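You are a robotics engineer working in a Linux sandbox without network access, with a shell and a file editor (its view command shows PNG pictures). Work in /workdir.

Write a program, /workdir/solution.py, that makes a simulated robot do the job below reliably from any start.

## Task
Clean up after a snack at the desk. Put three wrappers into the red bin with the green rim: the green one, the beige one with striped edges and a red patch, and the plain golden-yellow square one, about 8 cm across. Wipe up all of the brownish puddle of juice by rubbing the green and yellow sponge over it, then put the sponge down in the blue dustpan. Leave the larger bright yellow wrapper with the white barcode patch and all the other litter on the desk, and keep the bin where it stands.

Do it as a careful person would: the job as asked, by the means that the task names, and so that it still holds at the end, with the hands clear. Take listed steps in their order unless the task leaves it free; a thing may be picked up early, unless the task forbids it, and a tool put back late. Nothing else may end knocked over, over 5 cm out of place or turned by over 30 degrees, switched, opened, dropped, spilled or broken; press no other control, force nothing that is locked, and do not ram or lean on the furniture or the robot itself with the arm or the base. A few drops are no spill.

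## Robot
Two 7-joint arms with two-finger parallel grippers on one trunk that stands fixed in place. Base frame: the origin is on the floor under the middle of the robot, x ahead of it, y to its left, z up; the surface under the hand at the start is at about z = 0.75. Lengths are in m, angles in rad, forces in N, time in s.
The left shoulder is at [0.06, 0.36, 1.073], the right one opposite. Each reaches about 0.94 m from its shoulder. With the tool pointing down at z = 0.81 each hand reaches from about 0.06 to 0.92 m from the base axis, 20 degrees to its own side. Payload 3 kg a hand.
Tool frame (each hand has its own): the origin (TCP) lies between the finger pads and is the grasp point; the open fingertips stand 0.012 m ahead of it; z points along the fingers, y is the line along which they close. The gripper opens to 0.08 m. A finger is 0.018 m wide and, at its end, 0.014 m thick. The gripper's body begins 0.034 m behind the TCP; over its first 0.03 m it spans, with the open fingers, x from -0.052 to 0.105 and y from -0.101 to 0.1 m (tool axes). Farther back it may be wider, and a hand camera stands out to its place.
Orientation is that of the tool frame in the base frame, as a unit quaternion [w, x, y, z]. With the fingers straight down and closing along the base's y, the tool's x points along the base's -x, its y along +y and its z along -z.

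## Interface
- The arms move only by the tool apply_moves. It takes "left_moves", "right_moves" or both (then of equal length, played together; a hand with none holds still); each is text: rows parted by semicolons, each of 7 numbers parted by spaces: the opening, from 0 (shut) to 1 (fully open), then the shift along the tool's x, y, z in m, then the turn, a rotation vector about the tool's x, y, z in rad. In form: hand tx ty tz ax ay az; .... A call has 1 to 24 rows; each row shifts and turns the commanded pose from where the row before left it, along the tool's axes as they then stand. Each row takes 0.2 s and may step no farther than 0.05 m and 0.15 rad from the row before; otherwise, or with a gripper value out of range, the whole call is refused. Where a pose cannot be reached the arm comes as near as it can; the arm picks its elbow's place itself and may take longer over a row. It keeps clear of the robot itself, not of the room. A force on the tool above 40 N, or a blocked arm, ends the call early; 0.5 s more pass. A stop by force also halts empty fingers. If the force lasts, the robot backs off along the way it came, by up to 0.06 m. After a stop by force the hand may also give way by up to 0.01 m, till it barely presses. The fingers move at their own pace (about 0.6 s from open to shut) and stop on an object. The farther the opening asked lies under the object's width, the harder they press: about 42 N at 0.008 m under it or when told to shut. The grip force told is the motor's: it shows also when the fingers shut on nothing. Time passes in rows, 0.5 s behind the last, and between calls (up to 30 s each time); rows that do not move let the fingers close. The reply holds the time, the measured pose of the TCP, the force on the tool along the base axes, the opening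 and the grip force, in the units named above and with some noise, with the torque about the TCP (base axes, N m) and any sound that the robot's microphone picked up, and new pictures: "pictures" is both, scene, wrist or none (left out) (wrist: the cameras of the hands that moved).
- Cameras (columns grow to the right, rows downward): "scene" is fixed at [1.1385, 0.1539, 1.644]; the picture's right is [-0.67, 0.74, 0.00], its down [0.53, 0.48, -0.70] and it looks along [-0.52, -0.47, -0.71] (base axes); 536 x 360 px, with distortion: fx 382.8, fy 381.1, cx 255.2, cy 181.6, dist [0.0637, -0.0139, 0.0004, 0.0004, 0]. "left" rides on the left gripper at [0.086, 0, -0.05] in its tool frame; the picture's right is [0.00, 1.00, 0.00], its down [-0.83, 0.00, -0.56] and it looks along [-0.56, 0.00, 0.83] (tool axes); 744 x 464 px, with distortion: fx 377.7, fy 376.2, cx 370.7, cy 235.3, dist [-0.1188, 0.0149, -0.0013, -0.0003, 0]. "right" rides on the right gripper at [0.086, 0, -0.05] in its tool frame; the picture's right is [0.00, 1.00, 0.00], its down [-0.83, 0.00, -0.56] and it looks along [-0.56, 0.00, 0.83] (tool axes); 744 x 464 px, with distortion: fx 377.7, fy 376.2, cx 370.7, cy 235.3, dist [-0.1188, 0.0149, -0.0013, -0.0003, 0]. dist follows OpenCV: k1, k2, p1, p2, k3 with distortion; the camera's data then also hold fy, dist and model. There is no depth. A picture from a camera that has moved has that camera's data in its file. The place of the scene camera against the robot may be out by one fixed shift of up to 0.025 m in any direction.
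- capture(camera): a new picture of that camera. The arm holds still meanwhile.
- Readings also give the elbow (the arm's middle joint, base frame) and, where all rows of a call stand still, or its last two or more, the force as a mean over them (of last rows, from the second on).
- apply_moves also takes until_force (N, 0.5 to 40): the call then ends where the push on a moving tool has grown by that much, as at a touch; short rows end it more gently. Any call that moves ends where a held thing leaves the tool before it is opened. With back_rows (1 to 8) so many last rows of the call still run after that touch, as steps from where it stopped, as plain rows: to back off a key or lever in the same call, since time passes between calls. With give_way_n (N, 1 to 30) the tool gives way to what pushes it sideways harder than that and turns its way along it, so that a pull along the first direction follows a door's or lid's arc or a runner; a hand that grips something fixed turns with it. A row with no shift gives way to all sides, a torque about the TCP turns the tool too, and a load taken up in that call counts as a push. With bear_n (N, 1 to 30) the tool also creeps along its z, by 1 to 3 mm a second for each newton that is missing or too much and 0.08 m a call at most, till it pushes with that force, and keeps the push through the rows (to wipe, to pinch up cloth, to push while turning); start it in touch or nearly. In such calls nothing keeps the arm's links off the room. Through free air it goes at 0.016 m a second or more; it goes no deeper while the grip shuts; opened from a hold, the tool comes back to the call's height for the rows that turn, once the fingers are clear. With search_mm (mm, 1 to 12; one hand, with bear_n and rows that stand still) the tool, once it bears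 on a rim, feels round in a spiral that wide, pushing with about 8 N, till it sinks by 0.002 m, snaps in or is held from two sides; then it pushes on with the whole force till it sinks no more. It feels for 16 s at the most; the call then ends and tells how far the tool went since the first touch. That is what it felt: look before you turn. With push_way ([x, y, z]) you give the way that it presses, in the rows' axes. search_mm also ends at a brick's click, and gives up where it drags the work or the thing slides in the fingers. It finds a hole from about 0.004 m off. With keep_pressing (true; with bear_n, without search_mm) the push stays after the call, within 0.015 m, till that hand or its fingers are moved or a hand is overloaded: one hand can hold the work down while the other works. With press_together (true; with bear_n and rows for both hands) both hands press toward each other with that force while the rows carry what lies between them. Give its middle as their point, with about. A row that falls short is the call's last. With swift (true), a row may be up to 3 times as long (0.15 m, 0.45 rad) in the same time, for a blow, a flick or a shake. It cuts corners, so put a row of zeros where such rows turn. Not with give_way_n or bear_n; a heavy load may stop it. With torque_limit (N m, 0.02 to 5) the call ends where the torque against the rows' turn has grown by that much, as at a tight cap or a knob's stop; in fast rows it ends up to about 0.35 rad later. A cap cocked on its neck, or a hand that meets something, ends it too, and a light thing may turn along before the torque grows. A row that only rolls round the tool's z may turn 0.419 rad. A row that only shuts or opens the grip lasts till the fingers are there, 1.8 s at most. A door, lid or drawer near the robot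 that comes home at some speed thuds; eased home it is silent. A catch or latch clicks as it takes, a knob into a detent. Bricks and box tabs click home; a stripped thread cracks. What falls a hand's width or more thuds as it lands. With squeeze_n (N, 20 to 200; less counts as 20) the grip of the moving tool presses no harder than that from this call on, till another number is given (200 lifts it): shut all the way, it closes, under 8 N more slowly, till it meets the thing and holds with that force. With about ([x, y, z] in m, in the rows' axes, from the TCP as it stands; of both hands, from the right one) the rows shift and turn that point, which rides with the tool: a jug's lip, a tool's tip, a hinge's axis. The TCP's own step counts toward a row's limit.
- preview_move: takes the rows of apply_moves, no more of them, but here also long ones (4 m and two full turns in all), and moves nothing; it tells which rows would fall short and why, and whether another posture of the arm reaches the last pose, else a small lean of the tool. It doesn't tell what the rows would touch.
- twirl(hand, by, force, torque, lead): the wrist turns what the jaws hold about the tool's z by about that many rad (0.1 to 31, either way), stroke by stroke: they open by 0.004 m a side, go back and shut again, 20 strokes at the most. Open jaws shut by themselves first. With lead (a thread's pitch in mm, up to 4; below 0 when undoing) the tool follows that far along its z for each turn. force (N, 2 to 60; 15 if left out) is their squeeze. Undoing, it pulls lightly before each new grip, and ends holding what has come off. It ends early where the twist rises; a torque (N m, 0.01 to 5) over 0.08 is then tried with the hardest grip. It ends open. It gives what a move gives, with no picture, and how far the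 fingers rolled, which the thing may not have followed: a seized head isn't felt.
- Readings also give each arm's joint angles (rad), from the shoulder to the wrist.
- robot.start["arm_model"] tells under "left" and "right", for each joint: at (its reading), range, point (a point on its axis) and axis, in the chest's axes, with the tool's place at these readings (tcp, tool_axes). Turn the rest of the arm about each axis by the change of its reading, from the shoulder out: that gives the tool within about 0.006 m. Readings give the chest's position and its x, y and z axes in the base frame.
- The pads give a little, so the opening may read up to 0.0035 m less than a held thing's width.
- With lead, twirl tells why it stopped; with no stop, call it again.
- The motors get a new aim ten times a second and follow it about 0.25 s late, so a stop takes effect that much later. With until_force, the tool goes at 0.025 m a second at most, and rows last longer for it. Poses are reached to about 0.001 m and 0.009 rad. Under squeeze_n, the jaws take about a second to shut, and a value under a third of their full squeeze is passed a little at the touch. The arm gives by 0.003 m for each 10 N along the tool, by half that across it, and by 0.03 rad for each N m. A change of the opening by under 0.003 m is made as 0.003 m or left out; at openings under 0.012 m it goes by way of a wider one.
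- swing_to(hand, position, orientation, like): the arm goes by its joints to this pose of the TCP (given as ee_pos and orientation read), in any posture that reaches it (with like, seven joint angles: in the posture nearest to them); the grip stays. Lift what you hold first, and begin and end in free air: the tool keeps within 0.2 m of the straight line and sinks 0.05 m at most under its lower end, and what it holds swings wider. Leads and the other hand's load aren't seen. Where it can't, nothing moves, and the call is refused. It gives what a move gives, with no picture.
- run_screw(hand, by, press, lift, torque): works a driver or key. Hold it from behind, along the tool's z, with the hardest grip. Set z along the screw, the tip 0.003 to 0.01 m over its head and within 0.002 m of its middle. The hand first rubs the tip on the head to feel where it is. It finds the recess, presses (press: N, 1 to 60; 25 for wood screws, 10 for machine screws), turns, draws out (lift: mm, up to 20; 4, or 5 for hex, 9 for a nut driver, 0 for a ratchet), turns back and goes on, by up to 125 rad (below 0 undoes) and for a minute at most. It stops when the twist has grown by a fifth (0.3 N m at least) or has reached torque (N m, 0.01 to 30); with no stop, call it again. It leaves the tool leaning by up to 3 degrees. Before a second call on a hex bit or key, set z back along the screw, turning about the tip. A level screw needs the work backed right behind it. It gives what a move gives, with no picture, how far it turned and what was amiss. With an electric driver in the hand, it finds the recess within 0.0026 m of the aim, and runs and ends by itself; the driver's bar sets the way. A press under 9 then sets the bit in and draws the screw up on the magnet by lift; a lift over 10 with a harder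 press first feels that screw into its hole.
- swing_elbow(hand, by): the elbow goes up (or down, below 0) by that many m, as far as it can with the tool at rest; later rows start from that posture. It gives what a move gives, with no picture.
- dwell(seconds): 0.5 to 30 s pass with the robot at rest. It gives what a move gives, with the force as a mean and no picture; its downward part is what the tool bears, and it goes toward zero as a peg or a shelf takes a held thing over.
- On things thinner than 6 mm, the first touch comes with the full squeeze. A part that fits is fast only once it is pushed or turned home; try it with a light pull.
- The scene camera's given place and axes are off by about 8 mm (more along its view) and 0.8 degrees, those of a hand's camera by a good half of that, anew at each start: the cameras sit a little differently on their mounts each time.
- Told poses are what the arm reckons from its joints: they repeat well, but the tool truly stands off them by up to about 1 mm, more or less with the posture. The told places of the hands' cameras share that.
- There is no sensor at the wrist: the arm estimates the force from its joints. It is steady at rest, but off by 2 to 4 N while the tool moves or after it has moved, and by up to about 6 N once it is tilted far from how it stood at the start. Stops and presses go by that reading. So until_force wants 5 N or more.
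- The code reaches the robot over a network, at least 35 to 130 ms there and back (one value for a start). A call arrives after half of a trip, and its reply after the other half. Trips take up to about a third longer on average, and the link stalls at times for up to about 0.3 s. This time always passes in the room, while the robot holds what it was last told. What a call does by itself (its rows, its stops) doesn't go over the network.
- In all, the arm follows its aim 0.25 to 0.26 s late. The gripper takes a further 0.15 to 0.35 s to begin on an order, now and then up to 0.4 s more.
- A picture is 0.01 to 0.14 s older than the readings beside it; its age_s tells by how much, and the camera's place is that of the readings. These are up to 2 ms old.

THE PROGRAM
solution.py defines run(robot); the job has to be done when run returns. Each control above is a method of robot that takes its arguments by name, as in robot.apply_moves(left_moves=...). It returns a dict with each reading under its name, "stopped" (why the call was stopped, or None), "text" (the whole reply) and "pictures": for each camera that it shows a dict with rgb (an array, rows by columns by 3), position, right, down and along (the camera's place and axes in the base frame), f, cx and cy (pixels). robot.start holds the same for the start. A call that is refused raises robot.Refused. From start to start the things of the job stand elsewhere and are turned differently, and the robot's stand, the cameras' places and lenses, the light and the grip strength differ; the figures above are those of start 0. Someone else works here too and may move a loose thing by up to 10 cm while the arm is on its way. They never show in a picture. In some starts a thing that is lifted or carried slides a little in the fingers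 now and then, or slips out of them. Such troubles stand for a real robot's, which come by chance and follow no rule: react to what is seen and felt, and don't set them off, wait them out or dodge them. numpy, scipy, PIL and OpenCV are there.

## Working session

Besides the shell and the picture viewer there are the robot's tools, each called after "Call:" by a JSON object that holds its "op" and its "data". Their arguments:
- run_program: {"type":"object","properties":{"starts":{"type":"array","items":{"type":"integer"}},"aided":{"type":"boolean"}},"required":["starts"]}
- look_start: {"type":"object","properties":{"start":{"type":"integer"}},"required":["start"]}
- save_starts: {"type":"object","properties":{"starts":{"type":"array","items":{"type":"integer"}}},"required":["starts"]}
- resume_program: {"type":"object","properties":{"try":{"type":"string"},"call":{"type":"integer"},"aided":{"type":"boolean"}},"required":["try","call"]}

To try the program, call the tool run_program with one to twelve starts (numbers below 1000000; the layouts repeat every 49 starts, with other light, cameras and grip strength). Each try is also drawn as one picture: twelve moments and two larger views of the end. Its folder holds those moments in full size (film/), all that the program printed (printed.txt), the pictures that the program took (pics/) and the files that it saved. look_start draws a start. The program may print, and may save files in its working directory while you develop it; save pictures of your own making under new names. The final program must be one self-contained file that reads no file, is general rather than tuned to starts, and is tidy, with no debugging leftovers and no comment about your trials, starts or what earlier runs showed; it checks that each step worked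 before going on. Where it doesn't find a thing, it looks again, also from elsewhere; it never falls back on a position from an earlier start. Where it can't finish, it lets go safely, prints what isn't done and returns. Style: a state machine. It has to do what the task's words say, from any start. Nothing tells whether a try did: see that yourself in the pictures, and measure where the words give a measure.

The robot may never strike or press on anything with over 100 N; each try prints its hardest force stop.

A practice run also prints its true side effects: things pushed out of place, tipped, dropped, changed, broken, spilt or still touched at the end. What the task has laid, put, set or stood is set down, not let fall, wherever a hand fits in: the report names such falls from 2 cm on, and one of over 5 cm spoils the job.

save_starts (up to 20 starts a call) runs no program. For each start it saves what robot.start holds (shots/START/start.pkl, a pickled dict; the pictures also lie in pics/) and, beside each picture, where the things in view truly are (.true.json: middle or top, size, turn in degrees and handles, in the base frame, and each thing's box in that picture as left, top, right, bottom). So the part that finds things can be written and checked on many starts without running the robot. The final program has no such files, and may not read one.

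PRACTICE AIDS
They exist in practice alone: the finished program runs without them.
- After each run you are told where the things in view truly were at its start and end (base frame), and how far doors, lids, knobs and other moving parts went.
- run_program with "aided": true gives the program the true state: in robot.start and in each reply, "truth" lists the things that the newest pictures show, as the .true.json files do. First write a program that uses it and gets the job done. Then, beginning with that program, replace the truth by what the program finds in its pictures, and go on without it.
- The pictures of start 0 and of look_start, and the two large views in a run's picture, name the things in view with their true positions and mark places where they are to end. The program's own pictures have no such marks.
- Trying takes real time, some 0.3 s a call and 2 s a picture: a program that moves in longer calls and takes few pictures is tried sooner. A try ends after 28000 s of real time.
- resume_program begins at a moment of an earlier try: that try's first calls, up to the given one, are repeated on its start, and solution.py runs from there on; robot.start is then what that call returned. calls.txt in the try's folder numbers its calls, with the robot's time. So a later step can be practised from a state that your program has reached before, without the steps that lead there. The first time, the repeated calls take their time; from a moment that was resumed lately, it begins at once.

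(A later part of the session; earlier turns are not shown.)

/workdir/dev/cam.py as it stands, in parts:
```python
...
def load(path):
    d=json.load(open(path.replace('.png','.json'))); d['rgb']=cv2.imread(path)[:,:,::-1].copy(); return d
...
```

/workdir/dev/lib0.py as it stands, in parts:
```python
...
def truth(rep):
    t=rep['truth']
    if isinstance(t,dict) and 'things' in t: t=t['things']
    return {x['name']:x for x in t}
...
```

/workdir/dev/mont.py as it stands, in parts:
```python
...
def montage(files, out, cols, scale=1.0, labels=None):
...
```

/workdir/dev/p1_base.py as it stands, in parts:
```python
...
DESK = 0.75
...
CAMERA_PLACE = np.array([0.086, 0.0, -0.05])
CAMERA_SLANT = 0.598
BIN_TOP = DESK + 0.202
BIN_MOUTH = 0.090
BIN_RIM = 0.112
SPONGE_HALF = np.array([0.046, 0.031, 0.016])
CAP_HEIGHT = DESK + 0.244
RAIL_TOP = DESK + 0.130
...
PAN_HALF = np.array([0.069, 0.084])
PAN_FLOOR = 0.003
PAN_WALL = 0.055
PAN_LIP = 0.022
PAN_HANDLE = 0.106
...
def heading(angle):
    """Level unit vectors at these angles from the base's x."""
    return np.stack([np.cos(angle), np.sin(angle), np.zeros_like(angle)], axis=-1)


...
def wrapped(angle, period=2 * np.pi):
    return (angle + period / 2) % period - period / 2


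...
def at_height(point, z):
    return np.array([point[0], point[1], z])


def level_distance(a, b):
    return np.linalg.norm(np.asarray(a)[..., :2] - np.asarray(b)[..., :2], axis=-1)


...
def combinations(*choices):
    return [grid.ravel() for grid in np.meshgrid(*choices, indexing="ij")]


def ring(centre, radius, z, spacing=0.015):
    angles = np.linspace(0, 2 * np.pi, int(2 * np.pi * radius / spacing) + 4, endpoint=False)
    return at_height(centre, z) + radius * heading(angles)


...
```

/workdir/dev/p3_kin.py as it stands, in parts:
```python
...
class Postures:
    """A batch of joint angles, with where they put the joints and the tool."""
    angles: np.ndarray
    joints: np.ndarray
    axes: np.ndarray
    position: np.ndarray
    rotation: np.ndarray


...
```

View /workdir/view/a.png

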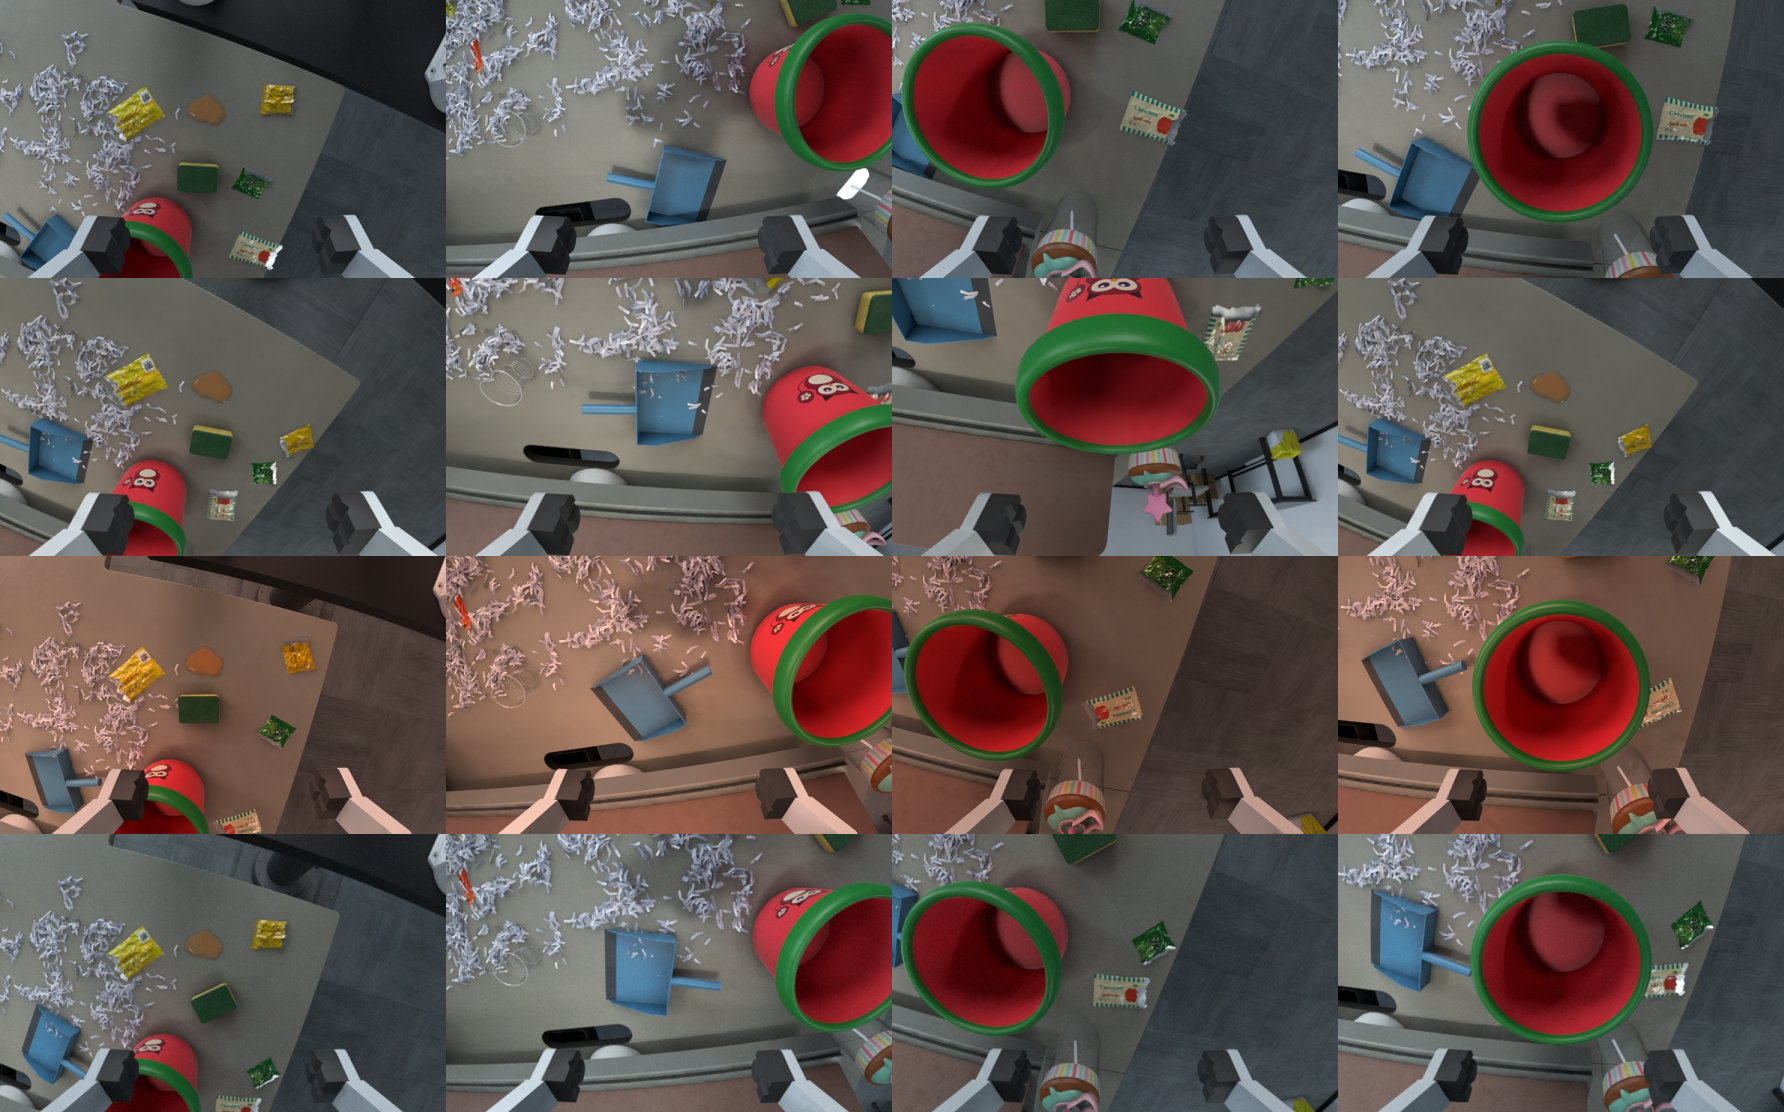

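Call:
{"op": "save_starts", "data": {"starts": [504,1001,1002,1003,1004,1005,1006,1007,1008,1009,1010,1011,1012,1013,1014,1015,1016,1017,1018,1019]}}

```text
shots/504: start.pkl, pics/000_scene.true.json, pics/000_right.true.json, pics/000_left.true.json
shots/1001: start.pkl, pics/000_scene.true.json, pics/000_right.true.json, pics/000_left.true.json
shots/1002: start.pkl, pics/000_scene.true.json, pics/000_right.true.json, pics/000_left.true.json
shots/1003: start.pkl, pics/000_scene.true.json, pics/000_right.true.json, pics/000_left.true.json
shots/1004: start.pkl, pics/000_scene.true.json, pics/000_right.true.json, pics/000_left.true.json
shots/1005: start.pkl, pics/000_scene.true.json, pics/000_right.true.json, pics/000_left.true.json
shots/1006: start.pkl, pics/000_scene.true.json, pics/000_right.true.json, pics/000_left.true.json
shots/1007: start.pkl, pics/000_scene.true.json, pics/000_right.true.json, pics/000_left.true.json
shots/1008: start.pkl, pics/000_scene.true.json, pics/000_right.true.json, pics/000_left.true.json
shots/1009: start.pkl, pics/000_scene.true.json, pics/000_right.true.json, pics/000_left.true.json
shots/1010: start.pkl, pics/000_scene.true.json, pics/000_right.true.json, pics/000_left.true.json
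shots/1011: start.pkl, pics/000_scene.true.json, pics/000_right.true.json, pics/000_left.true.json
shots/1012: start.pkl, pics/000_scene.true.json, pics/000_right.true.json, pics/000_left.true.json
shots/1013: start.pkl, pics/000_scene.true.json, pics/000_right.true.json, pics/000_left.true.json
shots/1014: start.pkl, pics/000_scene.true.json, pics/000_right.true.json, pics/000_left.true.json
shots/1015: start.pkl, pics/000_scene.true.json, pics/000_right.true.json, pics/000_left.true.json
shots/1016: start.pkl, pics/000_scene.true.json, pics/000_right.true.json, pics/000_left.true.json
shots/1017: start.pkl, pics/000_scene.true.json, pics/000_right.true.json, pics/000_left.true.json
shots/1018: start.pkl, pics/000_scene.true.json, pics/000_right.true.json, pics/000_left.true.json
shots/1019: start.pkl, pics/000_scene.true.json, pics/000_right.true.json, pics/000_left.true.json
```

Call:
{"op": "save_starts", "data": {"starts": [20020,20021,20022,20023,20024,20025,20026,20027,20028,20029,20030,20031,20032,20033,20034,20035,20036,20037,20038,20039]}}

```text
shots/20020: start.pkl, pics/000_scene.true.json, pics/000_right.true.json, pics/000_left.true.json
shots/20021: start.pkl, pics/000_scene.true.json, pics/000_right.true.json, pics/000_left.true.json
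shots/20022: start.pkl, pics/000_scene.true.json, pics/000_right.true.json, pics/000_left.true.json
shots/20023: start.pkl, pics/000_scene.true.json, pics/000_right.true.json, pics/000_left.true.json
shots/20024: start.pkl, pics/000_scene.true.json, pics/000_right.true.json, pics/000_left.true.json
shots/20025: start.pkl, pics/000_scene.true.json, pics/000_right.true.json, pics/000_left.true.json
shots/20026: start.pkl, pics/000_scene.true.json, pics/000_right.true.json, pics/000_left.true.json
shots/20027: start.pkl, pics/000_scene.true.json, pics/000_right.true.json, pics/000_left.true.json
shots/20028: start.pkl, pics/000_scene.true.json, pics/000_right.true.json, pics/000_left.true.json
shots/20029: start.pkl, pics/000_scene.true.json, pics/000_right.true.json, pics/000_left.true.json
shots/20030: start.pkl, pics/000_scene.true.json, pics/000_right.true.json, pics/000_left.true.json
shots/20031: start.pkl, pics/000_scene.true.json, pics/000_right.true.json, pics/000_left.true.json
shots/20032: start.pkl, pics/000_scene.true.json, pics/000_right.true.json, pics/000_left.true.json
shots/20033: start.pkl, pics/000_scene.true.json, pics/000_right.true.json, pics/000_left.true.json
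shots/20034: start.pkl, pics/000_scene.true.json, pics/000_right.true.json, pics/000_left.true.json
shots/20035: start.pkl, pics/000_scene.true.json, pics/000_right.true.json, pics/000_left.true.json
shots/20036: start.pkl, pics/000_scene.true.json, pics/000_right.true.json, pics/000_left.true.json
shots/20037: start.pkl, pics/000_scene.true.json, pics/000_right.true.json, pics/000_left.true.json
shots/20038: start.pkl, pics/000_scene.true.json, pics/000_right.true.json, pics/000_left.true.json
shots/20039: start.pkl, pics/000_scene.true.json, pics/000_right.true.json, pics/000_left.true.json
```

Call:
{"op": "save_starts", "data": {"starts": [300040,300041,300042,300043,300044,300045,300046,300047,300048,300049,300050,300051,300052,300053,300054,300055,300056,300057,300058,300059]}}

```text
shots/300040: start.pkl, pics/000_scene.true.json, pics/000_right.true.json, pics/000_left.true.json
shots/300041: start.pkl, pics/000_scene.true.json, pics/000_right.true.json, pics/000_left.true.json
shots/300042: start.pkl, pics/000_scene.true.json, pics/000_right.true.json, pics/000_left.true.json
shots/300043: start.pkl, pics/000_scene.true.json, pics/000_right.true.json, pics/000_left.true.json
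shots/300044: start.pkl, pics/000_scene.true.json, pics/000_right.true.json, pics/000_left.true.json
shots/300045: start.pkl, pics/000_scene.true.json, pics/000_right.true.json, pics/000_left.true.json
shots/300046: start.pkl, pics/000_scene.true.json, pics/000_right.true.json, pics/000_left.true.json
shots/300047: start.pkl, pics/000_scene.true.json, pics/000_right.true.json, pics/000_left.true.json
shots/300048: start.pkl, pics/000_scene.true.json, pics/000_right.true.json, pics/000_left.true.json
shots/300049: start.pkl, pics/000_scene.true.json, pics/000_right.true.json, pics/000_left.true.json
shots/300050: start.pkl, pics/000_scene.true.json, pics/000_right.true.json, pics/000_left.true.json
shots/300051: start.pkl, pics/000_scene.true.json, pics/000_right.true.json, pics/000_left.true.json
shots/300052: start.pkl, pics/000_scene.true.json, pics/000_right.true.json, pics/000_left.true.json
shots/300053: start.pkl, pics/000_scene.true.json, pics/000_right.true.json, pics/000_left.true.json
shots/300054: start.pkl, pics/000_scene.true.json, pics/000_right.true.json, pics/000_left.true.json
shots/300055: start.pkl, pics/000_scene.true.json, pics/000_right.true.json, pics/000_left.true.json
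shots/300056: start.pkl, pics/000_scene.true.json, pics/000_right.true.json, pics/000_left.true.json
shots/300057: start.pkl, pics/000_scene.true.json, pics/000_right.true.json, pics/000_left.true.json
shots/300058: start.pkl, pics/000_scene.true.json, pics/000_right.true.json, pics/000_left.true.json
shots/300059: start.pkl, pics/000_scene.true.json, pics/000_right.true.json, pics/000_left.true.json
```

Call:
{"op": "save_starts", "data": {"starts": [700,701,702,703,704,705,706,707,708,709,710,711,712,713,714,715,716,717,718,719]}}

```text
shots/700: start.pkl, pics/000_scene.true.json, pics/000_right.true.json, pics/000_left.true.json
shots/701: start.pkl, pics/000_scene.true.json, pics/000_right.true.json, pics/000_left.true.json
shots/702: start.pkl, pics/000_scene.true.json, pics/000_right.true.json, pics/000_left.true.json
shots/703: start.pkl, pics/000_scene.true.json, pics/000_right.true.json, pics/000_left.true.json
shots/704: start.pkl, pics/000_scene.true.json, pics/000_right.true.json, pics/000_left.true.json
shots/705: start.pkl, pics/000_scene.true.json, pics/000_right.true.json, pics/000_left.true.json
shots/706: start.pkl, pics/000_scene.true.json, pics/000_right.true.json, pics/000_left.true.json
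shots/707: start.pkl, pics/000_scene.true.json, pics/000_right.true.json, pics/000_left.true.json
shots/708: start.pkl, pics/000_scene.true.json, pics/000_right.true.json, pics/000_left.true.json
shots/709: start.pkl, pics/000_scene.true.json, pics/000_right.true.json, pics/000_left.true.json
shots/710: start.pkl, pics/000_scene.true.json, pics/000_right.true.json, pics/000_left.true.json
shots/711: start.pkl, pics/000_scene.true.json, pics/000_right.true.json, pics/000_left.true.json
shots/712: start.pkl, pics/000_scene.true.json, pics/000_right.true.json, pics/000_left.true.json
shots/713: start.pkl, pics/000_scene.true.json, pics/000_right.true.json, pics/000_left.true.json
shots/714: start.pkl, pics/000_scene.true.json, pics/000_right.true.json, pics/000_left.true.json
shots/715: start.pkl, pics/000_scene.true.json, pics/000_right.true.json, pics/000_left.true.json
shots/716: start.pkl, pics/000_scene.true.json, pics/000_right.true.json, pics/000_left.true.json
shots/717: start.pkl, pics/000_scene.true.json, pics/000_right.true.json, pics/000_left.true.json
shots/718: start.pkl, pics/000_scene.true.json, pics/000_right.true.json, pics/000_left.true.json
shots/719: start.pkl, pics/000_scene.true.json, pics/000_right.true.json, pics/000_left.true.json
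```

```bash
cd /workdir; cat > dev/stats2.py <<'EOF'
import sys,glob,os,json; sys.path.insert(0,'dev')
from cam import *; from mont import *
def desk_ref(rgb):
    im=cv2.GaussianBlur(rgb,(0,0),1.5).astype(np.float32)[:280,100:620]
    g=im.mean(2); sd=np.sqrt(np.maximum(cv2.blur(g*g,(11,11))-cv2.blur(g,(11,11))**2,0))
    return np.median(im[sd<0.04*g],0)
R={}
for s in map(int,os.listdir('shots')): R[s]=desk_ref(load(f'shots/{s}/pics/000_right.png')['rgb'])
S=np.array(list(R)); A=np.array(list(R.values())); L=np.log(A); f=np.c_[L[:,0]-L[:,2],L[:,1]-(L[:,0]+L[:,2])/2,L[:,1]]
pick=[]
for j in range(3):
    o=np.argsort(f[:,j]); pick+=list(S[o[:3]])+list(S[o[-3:]]); print(np.percentile(f[:,j],[0,2,10,50,90,98,100]).round(2))
print(len(S),[(int(s),R[s].round().tolist()) for s in pick])
montage([f'shots/{s}/pics/000_right.png' for s in pick],'view/a.png',6,0.4,pick)
EOF
python3 dev/stats2.py
```

```text
[-0.09 -0.02  0.02  0.09  0.17  0.21  0.57]
[-0.07 -0.04 -0.02  0.01  0.03  0.05  0.06]
[4.16 4.36 4.44 4.56 4.71 4.81 4.86]
140 [(300045, [102.0, 111.0, 112.0]), (700, [101.0, 107.0, 104.0]), (716, [101.0, 105.0, 104.0]), (80, [114.0, 103.0, 91.0]), (40, [107.0, 95.0, 85.0]), (504, [118.0, 83.0, 67.0]), (504, [118.0, 83.0, 67.0]), (23, [111.0, 96.0, 92.0]), (45, [91.0, 81.0, 79.0]), (53, [118.0, 123.0, 115.0]), (6, [105.0, 108.0, 99.0]), (120, [78.0, 83.0, 78.0]), (20039, [66.0, 64.0, 60.0]), (20021, [75.0, 75.0, 72.0]), (20024, [76.0, 76.0, 73.0]), (1009, [129.0, 124.0, 118.0]), (43, [129.0, 125.0, 117.0]), (47, [141.0, 129.0, 120.0])]
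```

View /workdir/view/a.png

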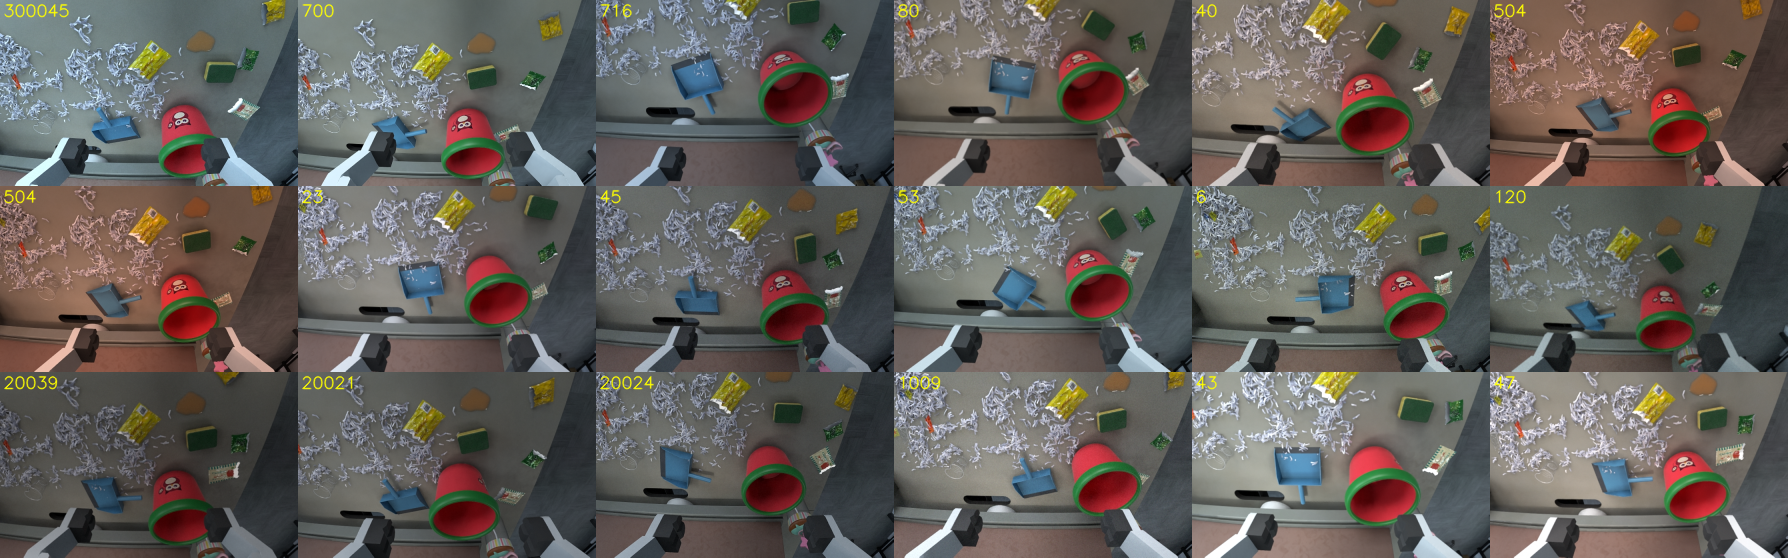

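```bash
cd /workdir; cat > dev/p2_see.py <<'EOF'
# -------------------------------------------------------------------------------------- sight

UNSEEN, PLAIN, BARE, RED, GREEN, TEAL, YELLOW, BEIGE, BROWN, BLUE, PINK = range(11)

# Hue (degrees), saturation and brightness once the bare desk has been made white.
COLOURS = {
    BEIGE: ((25, 75), (0.13, 0.42), (0.95, 9)),
    RED: ((335, 372), (0.50, 1), (0.10, 9)),
    GREEN: ((85, 162), (0.24, 1), (0.15, 9)),
    TEAL: ((162, 194), (0.24, 1), (0.35, 9)),
    YELLOW: ((38, 72), (0.42, 1), (0.45, 9)),
    BROWN: ((17, 38), (0.33, 1), (0.45, 9)),
    BLUE: ((194, 230), (0.34, 1), (0.25, 9)),
    PINK: ((295, 340), (0.24, 0.6), (0.90, 9)),
}

# A chart is a picture redrawn on a level plane: its rows run along x, its columns along y.
CELL = 0.002
CHART_ORIGIN = np.array([0.1, -0.9])
CHART = CHART_ORIGIN + CELL * np.stack(np.mgrid[:600, :750], axis=-1).astype(np.float32)


def disc(radius):
    size = 2 * int(round(radius / CELL)) + 1
    return cv2.getStructuringElement(cv2.MORPH_ELLIPSE, (size, size))


def grown(mask, radius):
    return cv2.dilate(mask.astype(np.uint8), disc(radius)) > 0


def shrunk(mask, radius):
    return cv2.erode(mask.astype(np.uint8), disc(radius)) > 0


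def blobs(mask, least_area):
    """The connected parts of a chart mask, the largest first."""
    _, index, stats, _ = cv2.connectedComponentsWithStats(mask.astype(np.uint8))
    areas = stats[1:, cv2.CC_STAT_AREA] * CELL ** 2
    return [index == k + 1 for k in np.argsort(-areas) if areas[k] >= least_area]


def convex(mask):
    hull = np.zeros(mask.shape, np.uint8)
    cv2.fillConvexPoly(hull, cv2.convexHull(cv2.findNonZero(mask.astype(np.uint8))), 1)
    return hull > 0


def corners(low, high):
    return np.stack(combinations(*zip(low, high)), axis=1)


class View:
    """One picture of a hand camera, its pixels labelled by colour."""

    def __init__(self, picture, opening):
        self.camera = picture
        self.eye = np.array(picture["position"], float)
        self.rgb = cv2.GaussianBlur(picture["rgb"].astype(np.float32), (0, 0), 0.8) + 1
        self.free = self._free_of_fingers(opening)
        grey = self.rgb.mean(axis=2)
        spread = cv2.blur(grey ** 2, (9, 9)) - cv2.blur(grey, (9, 9)) ** 2
        self.smooth = spread < (0.05 * grey) ** 2 + 4
        self.hsv = self.labels = None
        self._lookup = {}

    def _free_of_fingers(self, opening):
        free = np.ones(self.rgb.shape[:2], np.uint8)
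        sine, cosine = np.sin(CAMERA_SLANT), np.cos(CAMERA_SLANT)
        to_camera = np.array([[0, 1, 0], [-cosine, 0, -sine], [-sine, 0, cosine]])
        for side in (-1, 1):
            inner = opening / 2 - 0.008
            finger = np.vstack([
                corners([-0.016, side * inner, -0.012], [0.016, side * (inner + 0.03), 0.018]),
                corners([-0.016, side * inner, -0.034], [0.016, side * (inner + 0.046), -0.015])])
            outline = self._pixels((finger - CAMERA_PLACE) @ to_camera.T)
            cv2.fillConvexPoly(free, cv2.convexHull(outline.astype(np.int32)), 0)
        return free > 0

    def _pixels(self, local):
        k1, k2, p1, p2, k3 = (float(k) for k in self.camera["dist"])
        depth = np.maximum(local[..., 2], 1e-3)
        x, y = np.clip(local[..., 0] / depth, -2, 2), np.clip(local[..., 1] / depth, -2, 2)
        r2 = x * x + y * y
        scale = np.maximum(1 + r2 * (k1 + r2 * (k2 + r2 * k3)), 0.7)
        across = x * scale + 2 * p1 * x * y + p2 * (r2 + 2 * x * x)
        down = y * scale + p1 * (r2 + 2 * y * y) + 2 * p2 * x * y
        return np.stack([self.camera["cx"] + self.camera["f"] * across,
                         self.camera["cy"] + self.camera["fy"] * down], axis=-1)

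    def chart(self, image, z=DESK):
        """A pixel image redrawn on the plane at height z, 0 where the picture does not reach."""
        if z not in self._lookup:
            axes = np.array([self.camera[k] for k in ("right", "down", "along")], np.float32)
            local = ((CHART - self.eye[:2].astype(np.float32)) @ axes[:, :2].T
                     + np.float32(z - self.eye[2]) * axes[:, 2])
            pixels = self._pixels(local).astype(np.float32)
            pixels[local[..., 2] < 0.02] = -10
            self._lookup[z] = pixels
        if image.dtype == bool:
            return self.chart(image.astype(np.uint8), z) > 0
        return cv2.remap(image, self._lookup[z], None, cv2.INTER_NEAREST)

    def label(self, desk_colour):
        self.hsv = cv2.cvtColor(self.rgb / np.float32(desk_colour), cv2.COLOR_RGB2HSV)
        hue, saturation, value = cv2.split(self.hsv)
        self.labels = np.full(hue.shape, PLAIN, np.uint8)
        self.labels[self.smooth & (saturation < 0.14) & (value > 0.68) & (value < 1.6)] = BARE
        for colour, (hues, saturations, values) in COLOURS.items():
            self.labels[((hue - hues[0]) % 360 < hues[1] - hues[0])
                        & (saturation > saturations[0]) & (saturation <= saturations[1])
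                        & (value > values[0]) & (value < values[1])] = colour
        self.labels[~self.free] = UNSEEN

    def behind(self, centre, radius, top):
        """The part of the desk's chart that an upright cylinder covers or hides."""
        rays = CHART - self.eye[:2].astype(np.float32)
        to_centre = (centre[:2] - self.eye[:2]).astype(np.float32)
        first = max(0.0, (self.eye[2] - top) / (self.eye[2] - DESK))
        share = np.clip(rays @ to_centre / ((rays * rays).sum(axis=2) + 1e-9), first, 1)
        return np.linalg.norm(rays * share[..., None] - to_centre, axis=2) < radius


class Fit:
    """Matches a model, a list of convex parts with their colours, against a chart."""

    def __init__(self, view, labels, z, seed, span):
        corner = np.maximum(((seed[:2] - span - CHART_ORIGIN) / CELL).astype(int), 0)
        size = int(2 * span / CELL)
        self.window = np.s_[corner[0]:corner[0] + size, corner[1]:corner[1] + size]
        self.origin = CHART_ORIGIN + corner * CELL
        self.labels, self.eye, self.z = labels[self.window], view.eye, z
        self.seen = self.labels != UNSEEN

    def draw(self, parts, pose):
        canvas = np.zeros(self.labels.shape, np.uint8)
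        cosine, sine = np.cos(pose[2]), np.sin(pose[2])
        for points, colour in parts:
            level = points[:, :2] @ [[cosine, sine], [-sine, cosine]] + pose[:2] - self.eye[:2]
            stretch = (self.eye[2] - self.z) / np.maximum(self.eye[2] - points[:, 2:], 0.01)
            cells = (self.eye[:2] + level * stretch - self.origin)[:, ::-1] / CELL
            cv2.fillConvexPoly(canvas, cv2.convexHull(np.int32(cells * 16)), colour, shift=4)
        return canvas

    def tally(self, parts, pose):
        """How many cells agree with the model, how many are in view, and how many it has."""
        canvas = self.draw(parts, pose)
        coloured = canvas > PLAIN
        return (np.count_nonzero(coloured & (canvas == self.labels)),
                np.count_nonzero(coloured & self.seen), np.count_nonzero(coloured))

    def cost(self, parts, pose):
        agree, in_view, _ = self.tally(parts, pose)
        return in_view - 2 * agree

    def best(self, parts, starts, keep=3):
        """The best pose, the share of the model that agrees, and the share that is in view."""
        def refine(pose):
            simplex = np.vstack([pose, pose + np.diag([0.012, 0.012, 0.15])])
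            return optimize.minimize(lambda p: self.cost(parts, p), pose, method="Nelder-Mead",
                                     options={"initial_simplex": simplex, "xatol": 1e-3,
                                              "fatol": 1, "maxfev": 150})

        starts = sorted(starts, key=lambda pose: self.cost(parts, pose))[:keep]
        pose = refine(min(map(refine, starts), key=lambda found: found.fun).x).x
        agree, in_view, whole = self.tally(parts, pose)
        return pose, agree / max(in_view, 1), in_view / max(whole, 1)

    def silhouette(self, parts, pose):
        mask = np.zeros(CHART.shape[:2], bool)
        mask[self.window] = self.draw(parts, pose) > 0
        return mask


@dataclass
class Sighting:
    """Where a thing was seen; `doubt` grows with the range and with how much of it was hidden."""
    centre: np.ndarray
    doubt: float
    whole: bool = True
    yaw: float = 0.0
    half: np.ndarray = None
    mask: np.ndarray = field(default=None, repr=False)


def sighting(view, centre, share_seen, **more):
    distance = np.linalg.norm(centre - view.eye)
    doubt = 0.002 + 0.012 * distance ** 2 / (view.eye[2] - centre[2]) + 0.03 * (1 - share_seen)
    return Sighting(centre, doubt, share_seen > 0.9, **more)


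def starts_around(seed, offsets, yaws):
    x, y, yaw = combinations(offsets, offsets, yaws)
    return list(np.stack([seed[0] + x, seed[1] + y, yaw], axis=1))


def find_bin(view):
    if view.eye[2] < BIN_TOP + 0.07:
        return None
    labels = view.chart(view.labels, BIN_TOP)
    radii = np.hypot(*np.mgrid[-30:31, -30:31]) * 2 * CELL
    rim, mouth = (radii > BIN_MOUTH) & (radii < BIN_RIM), radii < BIN_MOUTH
    match = sum(cv2.filter2D(np.float32(labels[::2, ::2] == colour), -1, shape / shape.sum())
                for colour, shape in ((GREEN, rim), (RED, mouth)))
    if match.max() < 0.7:
        return None
    seed = CHART[::2, ::2][np.unravel_index(match.argmax(), match.shape)]
    circles = [(0.072, DESK), (0.095, BIN_TOP - 0.028), (BIN_RIM, BIN_TOP - 0.026),
               (0.108, BIN_TOP - 0.005), (BIN_MOUTH, BIN_TOP - 0.005)]
    foot, neck, skirt, crown, inner = (ring((0, 0), r, z, 0.02) for r, z in circles)
    parts = [(np.vstack([foot, neck]), RED), (np.vstack([skirt, crown]), GREEN), (inner, RED)]
    fit = Fit(view, labels, BIN_TOP, seed, 0.16)
    pose, agreement, share = fit.best(parts, starts_around(seed, [0.0], [0.0]))
    if agreement < 0.7 or share < 0.4:
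        return None
    return sighting(view, at_height(pose, BIN_TOP), share)


def find_tumbler(view):
    """The tall tumbler, by its pink cap."""
    if view.eye[2] < CAP_HEIGHT + 0.12:
        return None
    labels = view.chart(view.labels, CAP_HEIGHT)
    for cap in blobs(shrunk(labels == PINK, 0.006), 0.0002):
        if cap.sum() * CELL ** 2 < 0.004 and (labels[grown(cap, 0.06)] == TEAL).sum() > 40:
            share = np.mean(labels[grown(cap, 0.02)] != UNSEEN)
            return sighting(view, at_height(CHART[cap].mean(axis=0), CAP_HEIGHT), share)
    return None


def find_rail(view):
    """The rail along the desk's back, by the straight lower edge of the reddish board above it."""
    if view.eye[2] < RAIL_TOP + 0.25:
        return None
    labels = view.chart(view.labels, RAIL_TOP)
    redness = view.chart(np.log(view.rgb[..., 0] / view.rgb[..., 1]), RAIL_TOP)
    plain = np.isin(labels, (PLAIN, BARE, BEIGE))[::2, ::2]
    points, redness = CHART[::2, ::2][plain], redness[::2, ::2][plain]
    best = (0.1, None)
    for yaw in np.linspace(-0.3, 0.3, 31):
        rows = ((points @ heading(yaw)[:2] + 0.5) / (2 * CELL)).astype(int)
        count, total = (ndimage.uniform_filter1d(np.bincount(rows, weights, 500).astype(float), 5)
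                        for weights in (None, redness))
        mean = total / np.maximum(count, 1)
        step = np.where(np.minimum(count[6:], count[:-6]) > 60, mean[6:] - mean[:-6], 0)
        if step.max() > best[0]:
            edge = points[np.abs(rows - step.argmax() - 3) <= 1].mean(axis=0)
            front = at_height(edge, RAIL_TOP) - 0.024 * heading(yaw)
            best = (step.max(), sighting(view, front, 1.0, yaw=yaw))
    return best[1]


def pan_parts():
    (x, y), floor, top = PAN_HALF, DESK + PAN_FLOOR, DESK + PAN_WALL
    sides = [np.array([[-x, s, DESK], [-x, s, DESK + 0.008], [x - 0.028, s, top], [x, s, top],
                       [x, s, DESK]]) for s in (-y, y)]
    parts = [corners([-x + PAN_LIP, -y, floor], [x, y, floor]), corners([x, -y, DESK], [x, y, top]),
             corners([x, -0.008, top - 0.019], [x + PAN_HANDLE, 0.008, top - 0.004]), *sides]
    return [(points, BLUE) for points in parts]


def find_pan(view, labels):
    for blob in blobs(shrunk(labels == BLUE, 0.004), 0.004)[:2]:
        seed = CHART[blob].mean(axis=0)
        fit = Fit(view, labels, DESK, seed, 0.26)
        starts = starts_around(seed, [-0.03, 0, 0.03], np.arange(0, 2 * np.pi, np.pi / 12))
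        pose, agreement, share = fit.best(pan_parts(), starts, keep=6)
        mask = fit.silhouette(pan_parts(), pose)
        if agreement > 0.6 and share > 0.5 and mask[blob].mean() > 0.85:
            return sighting(view, at_height(pose, DESK), share, yaw=pose[2], mask=mask)
    return None


def sponge_models():
    """The sponge lying green side up, green side down, and on its long edge."""
    (x, y, z), pad = SPONGE_HALF, 0.007
    top = DESK + 2 * z
    upright = [(corners([-x, -y, DESK], [x, y, top]), YELLOW),
               (corners([-x, -y, top - pad], [x, y, top]), GREEN)]
    flipped = [(corners([-x, -y, DESK], [x, y, DESK + pad]), GREEN),
               (corners([-x, -y, DESK + pad], [x, y, top]), YELLOW)]
    foam = (corners([-x, -z, DESK], [x, z - pad, DESK + 2 * y]), YELLOW)
    scourer = (corners([-x, z - pad, DESK], [x, z, DESK + 2 * y]), GREEN)
    on_edge = SPONGE_HALF[[0, 2, 1]]
    return [(upright, SPONGE_HALF), (flipped, SPONGE_HALF),
            ([foam, scourer], on_edge), ([scourer, foam], on_edge)]


def find_sponge(view, labels):
    """The sponge is the box of its size whose faces are evenly coloured, unlike crumpled foil."""
    labels = np.where(labels == BEIGE, YELLOW, labels)
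    coloured = np.isin(labels, (GREEN, YELLOW))
    even = coloured & view.chart(view.smooth)
    best = (0.0, None)
    for blob in blobs(shrunk(even, 0.004), 0.0005)[:3]:
        seed = CHART[blob].mean(axis=0)
        fit = Fit(view, labels, DESK, seed, 0.14)
        under = seed + (view.eye[:2] - seed) * 2 * SPONGE_HALF[2] / (view.eye[2] - DESK)
        starts = starts_around(under, [-0.012, 0, 0.012], np.arange(0, 2 * np.pi, np.pi / 8))
        for parts, half in sponge_models():
            pose, agreement, share = fit.best(parts, starts, keep=2)
            mask = fit.silhouette(parts, pose)
            fringe = grown(mask, 0.010) & ~grown(mask, 0.004) & (labels != UNSEEN)
            quality = agreement - 0.5 * coloured[fringe].sum() / max(fringe.sum(), 1)
            if quality > max(best[0], 0.72) and share > 0.6:
                best = (quality, sighting(view, at_height(pose, DESK + half[2]), share,
                                          yaw=pose[2], half=half, mask=mask))
            if quality > 0.85 and share > 0.6:
                return best[1]
    return best[1]


def flat_sighting(view, labels, mask):
    share = 1 - 2 * np.mean(labels[grown(mask, 0.006) & ~mask] == UNSEEN)
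    centre = CHART[mask].mean(axis=0)
    centre += (view.eye[:2] - centre) * 0.005 / (view.eye[2] - DESK)
    return sighting(view, at_height(centre, DESK), share, mask=mask)


def patches(view, labels, colours, gap):
    """Flat patches of these colours, bridged over gaps, each with its area."""
    mask = shrunk(grown(np.isin(labels, colours), gap), gap)
    for blob in blobs(grown(shrunk(mask, 0.004), 0.004), 0.001):
        yield flat_sighting(view, labels, convex(blob)), convex(blob).sum() * CELL ** 2


def find_flat_things(view, labels):
    """The wrappers and the puddle. A yellow wrapper is told from the other by its size."""
    found = {}
    saturation = view.chart(view.hsv[..., 1].copy())
    for thing, area in patches(view, labels, (GREEN,), 0.006):
        if 0.0018 < area < 0.0052 and thing.whole:
            found.setdefault("green wrapper", thing)
    for thing, area in patches(view, labels, (YELLOW,), 0.004):
        if 0.0066 < area < 0.013:
            found.setdefault("large wrapper", thing)
        elif 0.0024 < area < 0.006 and thing.whole and np.median(saturation[thing.mask]) > 0.62:
            found.setdefault("golden wrapper", thing)
    for thing, area in patches(view, labels, (TEAL, BEIGE, RED), 0.008):
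        inside = labels[thing.mask]
        if 0.003 < area < 0.013 and np.mean(inside == TEAL) > 0.02 and np.mean(inside == BEIGE) > 0.1:
            found.setdefault("beige wrapper", thing)
    for thing, area in patches(view, labels, (BROWN,), 0.002):
        if area < 0.02 and np.mean(labels[thing.mask] == BROWN) > 0.7:
            found.setdefault("puddle", thing)
    return found


class Scene:
    """What is known of the desk, kept up to date from every picture."""

    def __init__(self):
        self.things = {}
        self.bare = np.zeros(CHART.shape[:2], bool)
        self.desk_colour = {}

    def take_in(self, side, picture, opening):
        """Reads a picture; returns the view and the things that it shows."""
        view = View(picture, opening)
        view.label(self._desk_colour(side, view))
        seen = {}
        for name, find in (("bin", find_bin), ("tumbler", find_tumbler), ("rail", find_rail)):
            self._note(seen, name, find(view))
        labels = self.desk_chart(view)
        self._note(seen, "dustpan", find_pan(view, labels))
        self._note(seen, "sponge", find_sponge(view, labels))
        self.bare |= shrunk(labels == BARE, 0.01)
        if "sponge" in seen:
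            labels[grown(seen["sponge"].mask, 0.004)] = PLAIN
        for name, thing in find_flat_things(view, labels).items():
            self._note(seen, name, thing)
        return view, seen

    def _desk_colour(self, side, view):
        """The colour of the bare desk in this picture, which stands for the light's colour."""
        colours = view.chart(view.rgb)
        usable = view.chart(view.smooth & view.free)
        if not self.bare.any():
            usable &= level_distance(CHART, view.eye + 0.25 * heading(0.0)) < 0.25
        else:
            usable &= self.bare
        if side in self.desk_colour:
            ratio = np.log(colours[usable] / self.desk_colour[side])
            usable[usable] = (np.ptp(ratio, axis=1) < 0.25) & (np.abs(ratio[:, 1]) < 0.6)
        if usable.sum() * CELL ** 2 > 0.004:
            colour = np.median(colours[usable], axis=0)
            self.desk_colour.setdefault(side, colour)
            return colour
        return self.desk_colour.get(side, np.median(view.rgb[view.smooth], axis=0))

    def _note(self, seen, name, thing):
        """A sighting replaces the older one if it is surer, or if the thing has moved."""
        if thing is None:
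            return
        seen[name], old = thing, self.things.get(name)
        moved = (old is not None and name not in ("rail", "tumbler")
                 and level_distance(old.centre, thing.centre) > old.doubt + thing.doubt)
        if old is None or moved or thing.doubt <= old.doubt:
            self.things[name] = thing

    def desk_chart(self, view):
        """The colour labels on the desk's plane, without what the tall things hide."""
        labels = view.chart(view.labels)
        for name, radius, top in (("bin", BIN_RIM + 0.005, BIN_TOP),
                                  ("tumbler", 0.07, CAP_HEIGHT + 0.04)):
            if name in self.things:
                labels[view.behind(self.things[name].centre, radius, top)] = UNSEEN
        if "rail" in self.things:
            rail = self.things["rail"]
            ahead = heading(rail.yaw)[:2]
            gap = (rail.centre[:2] - view.eye[:2]) @ ahead
            stretch = (view.eye[2] - DESK) / max(view.eye[2] - DESK - 0.057, 0.01)
            labels[(CHART - view.eye[:2]) @ ahead > min(gap * stretch, gap + 0.1)] = UNSEEN
        return labels


EOF
cat > dev/evalsee.py <<'EOF'
import sys,glob,os,json,time,pickle; sys.path.insert(0,'dev')
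os.system('cat dev/p1_base.py dev/p2_see.py dev/p3_kin.py > dev/k.py')
from cam import load; from mont import montage; from k import *
PAL=np.array([[0,0,0],[70,70,70],[130,130,130],[0,0,255],[0,170,0],[200,220,0],[0,255,255],[170,220,240],[20,90,170],[255,90,0],[220,120,255]],np.uint8)
NM={'bin':'red bin','sponge':'sponge','green wrapper':'pea snack wrapper','golden wrapper':'toffee wrapper','beige wrapper':'cake wrapper','dustpan':'desk dustpan','tumbler':'pink star cap'}
def true_xy(T,off=None):
    w=off if off is not None else np.array(T['pink star cap']['centre'][:2])-[0.508,0.309]
    o={k:np.array(T[v]['centre'][:2]) for k,v in NM.items() if v in T}
    o['tumbler']=w+[0.508,0.309]; o['large wrapper']=w; o['puddle']=w+[-0.074,0.158]; o['rail']=w+[0.487,0]
    y=np.radians(T['desk dustpan']['yaw']); o['dustpan']=o['dustpan']-0.05*np.array([np.cos(y),np.sin(y)])
    return o
if __name__=='__main__':
  err={}; ims=[]
  for r in sorted(glob.glob('runs/010_*')):
    T=json.load(open(r+'/truth.json')); X=true_xy(T); sc=Scene(); line_=r[-3:]
    for f in sorted(glob.glob(r+'/pics/*right.png')):
        t=time.time(); v,seen=sc.take_in('right',load(f),0.08); dt=time.time()-t
        line_+=' |'
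        for n,s in seen.items():
            e=s.centre[:2]-X[n]
            if n=='rail': e[1]=s.yaw/10
            if n=='dustpan':
                y=np.radians(T['desk dustpan']['yaw']); e=np.array([[np.cos(y),np.sin(y)],[-np.sin(y),np.cos(y)]])@e
                if abs(wrapped(s.yaw-y))>0.1: line_+='PANYAW'
            err.setdefault(n,[]).append(e); line_+=' %s%.0f'%(n[:3],1000*np.linalg.norm(e))
        if r[-3:] in sys.argv[1:]: ims.append(PAL[v.labels])
    print(line_,'%.1fs'%dt)
  for n,e in err.items(): print(n,len(e),(np.mean(e,0)*1000).round(1),(np.std(e,0)*1000).round(1))
  if ims: montage(ims,'view/a.png',5,0.52)
EOF
python3 dev/evalsee.py 491 504 506
```

```text
490 | bin4 rai23 dus5 spo4 gre13 lar4 gol3 pud2 | spo4 gre9 lar1 gol5 bei17 pud5 | bin5 rai19 dus6 | bin7 rai75 bei15 | bin4 rai19 dus8 bei13 0.4s
491 | bin3 rai25 dus6 spo1 gre6 lar5 pud3 | spo3 gre7 lar4 gol5 bei9 pud7 | bin1 rai26 dus2 | bin4 rai29 spo3 gre6 bei10 | bin0 dus4 spo2 gre4 bei9 0.4s
492 | bin3 rai29 dus4 spo4 gre8 lar6 bei15 pud9 | spo2 gre6 lar8 gol7 bei15 pud9 | bin3 rai21 dus4 | bin4 gre4 bei11 | bin1 rai17 dus1 gre8 bei12 0.3s
493 | bin2 rai17 dus3 spo2 gre4 lar5 pud6 | spo1 gre5 lar6 gol5 bei9 pud6 | bin2 rai17 dus2 | bin2 spo2 gre6 bei11 | bin0 rai10PANYAW dus26 spo0 bei9 0.4s
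495 | bin7 rai12 dus11 spo7 gre11 lar11 pud2 | dus11 spo6 gre7 lar7 gol11 bei24 pud1 | bin6 rai12 dus8 | bin7 rai9 gre8 bei21 | bin6 dus13 spo7 0.3s
496 | bin10 rai27 dus8 spo11 gre11 lar12 gol23 pud10 | dus6 spo7 gre7 lar8 gol18 pud7 | bin16 rai23 dus8 | bin11 dus12 0.3s
497 | bin9 rai3 dus7 spo9 gre11 lar7 gol13 | spo7 gre9 lar7 gol11 bei36 pud1 | bin9 rai9 dus6 | bin5 rai35 gre6 bei19 | bin6 rai10 dus5 gre6 bei19 0.4s
498 | bin9 rai9 dus7 spo5 gre8 | dus9 spo6 gre9 lar5 gol11 bei15 pud3 | bin8 rai13 dus5 | bin3 rai26 bei10 | bin6 rai14 dus7 gre5 bei6 0.4s
500 | rai18 dus1 spo4 gre11 lar7 pud10 | spo1 lar5 gol5 bei14 pud5 | bin3 rai15 dus0 | bin2 bei13 | bin2 rai19 dus3 bei15 0.4s
502 | bin9 rai3 dus10 spo7 gre7 lar3 gol15 pud9 | spo3 gre10 lar10 gol11 pud6 | bin14 rai7 dus7 | bin9 rai11 spo6 gre4 bei9 | bin6 dus9 spo10 gre8 bei11 0.4s
504 | bin1 rai11 dus1 spo2 gre5 lar6 pud9 | spo3 gre6 lar10 gol8 bei19 pud10 | bin2 rai15 dus2 | bin7 rai59 bei9 | bin2 rai15 dus5 0.4s
506 | bin2 rai13 dus3 spo1 gre7 lar5 pud6 | spo1 gre9 lar7 gol5 bei26 pud7 | bin4 rai17 dus1 | bin2 gre6 bei14 | bin1 rai13 dus1 gre6 0.4s
bin 46 [-2.  -1.2] [3.4 4.5]
rail 39 [18.4 -0.8] [13.5  4.7]
dustpan 39 [-2.2 -1.1] [3.8 6.1]
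sponge 31 [-1.2 -0.9] [3.3 3.5]
green wrapper 36 [-4.2 -2.4] [4.5 3.9]
large wrapper 23 [-3.1  4.4] [3.2 3.1]
golden wrapper 16 [-1.9 -3.5] [7.  7.7]
puddle 22 [4.2 2.4] [3.9 2.9]
beige wrapper 30 [-5.8 -8.2] [9.5 7.4]
```

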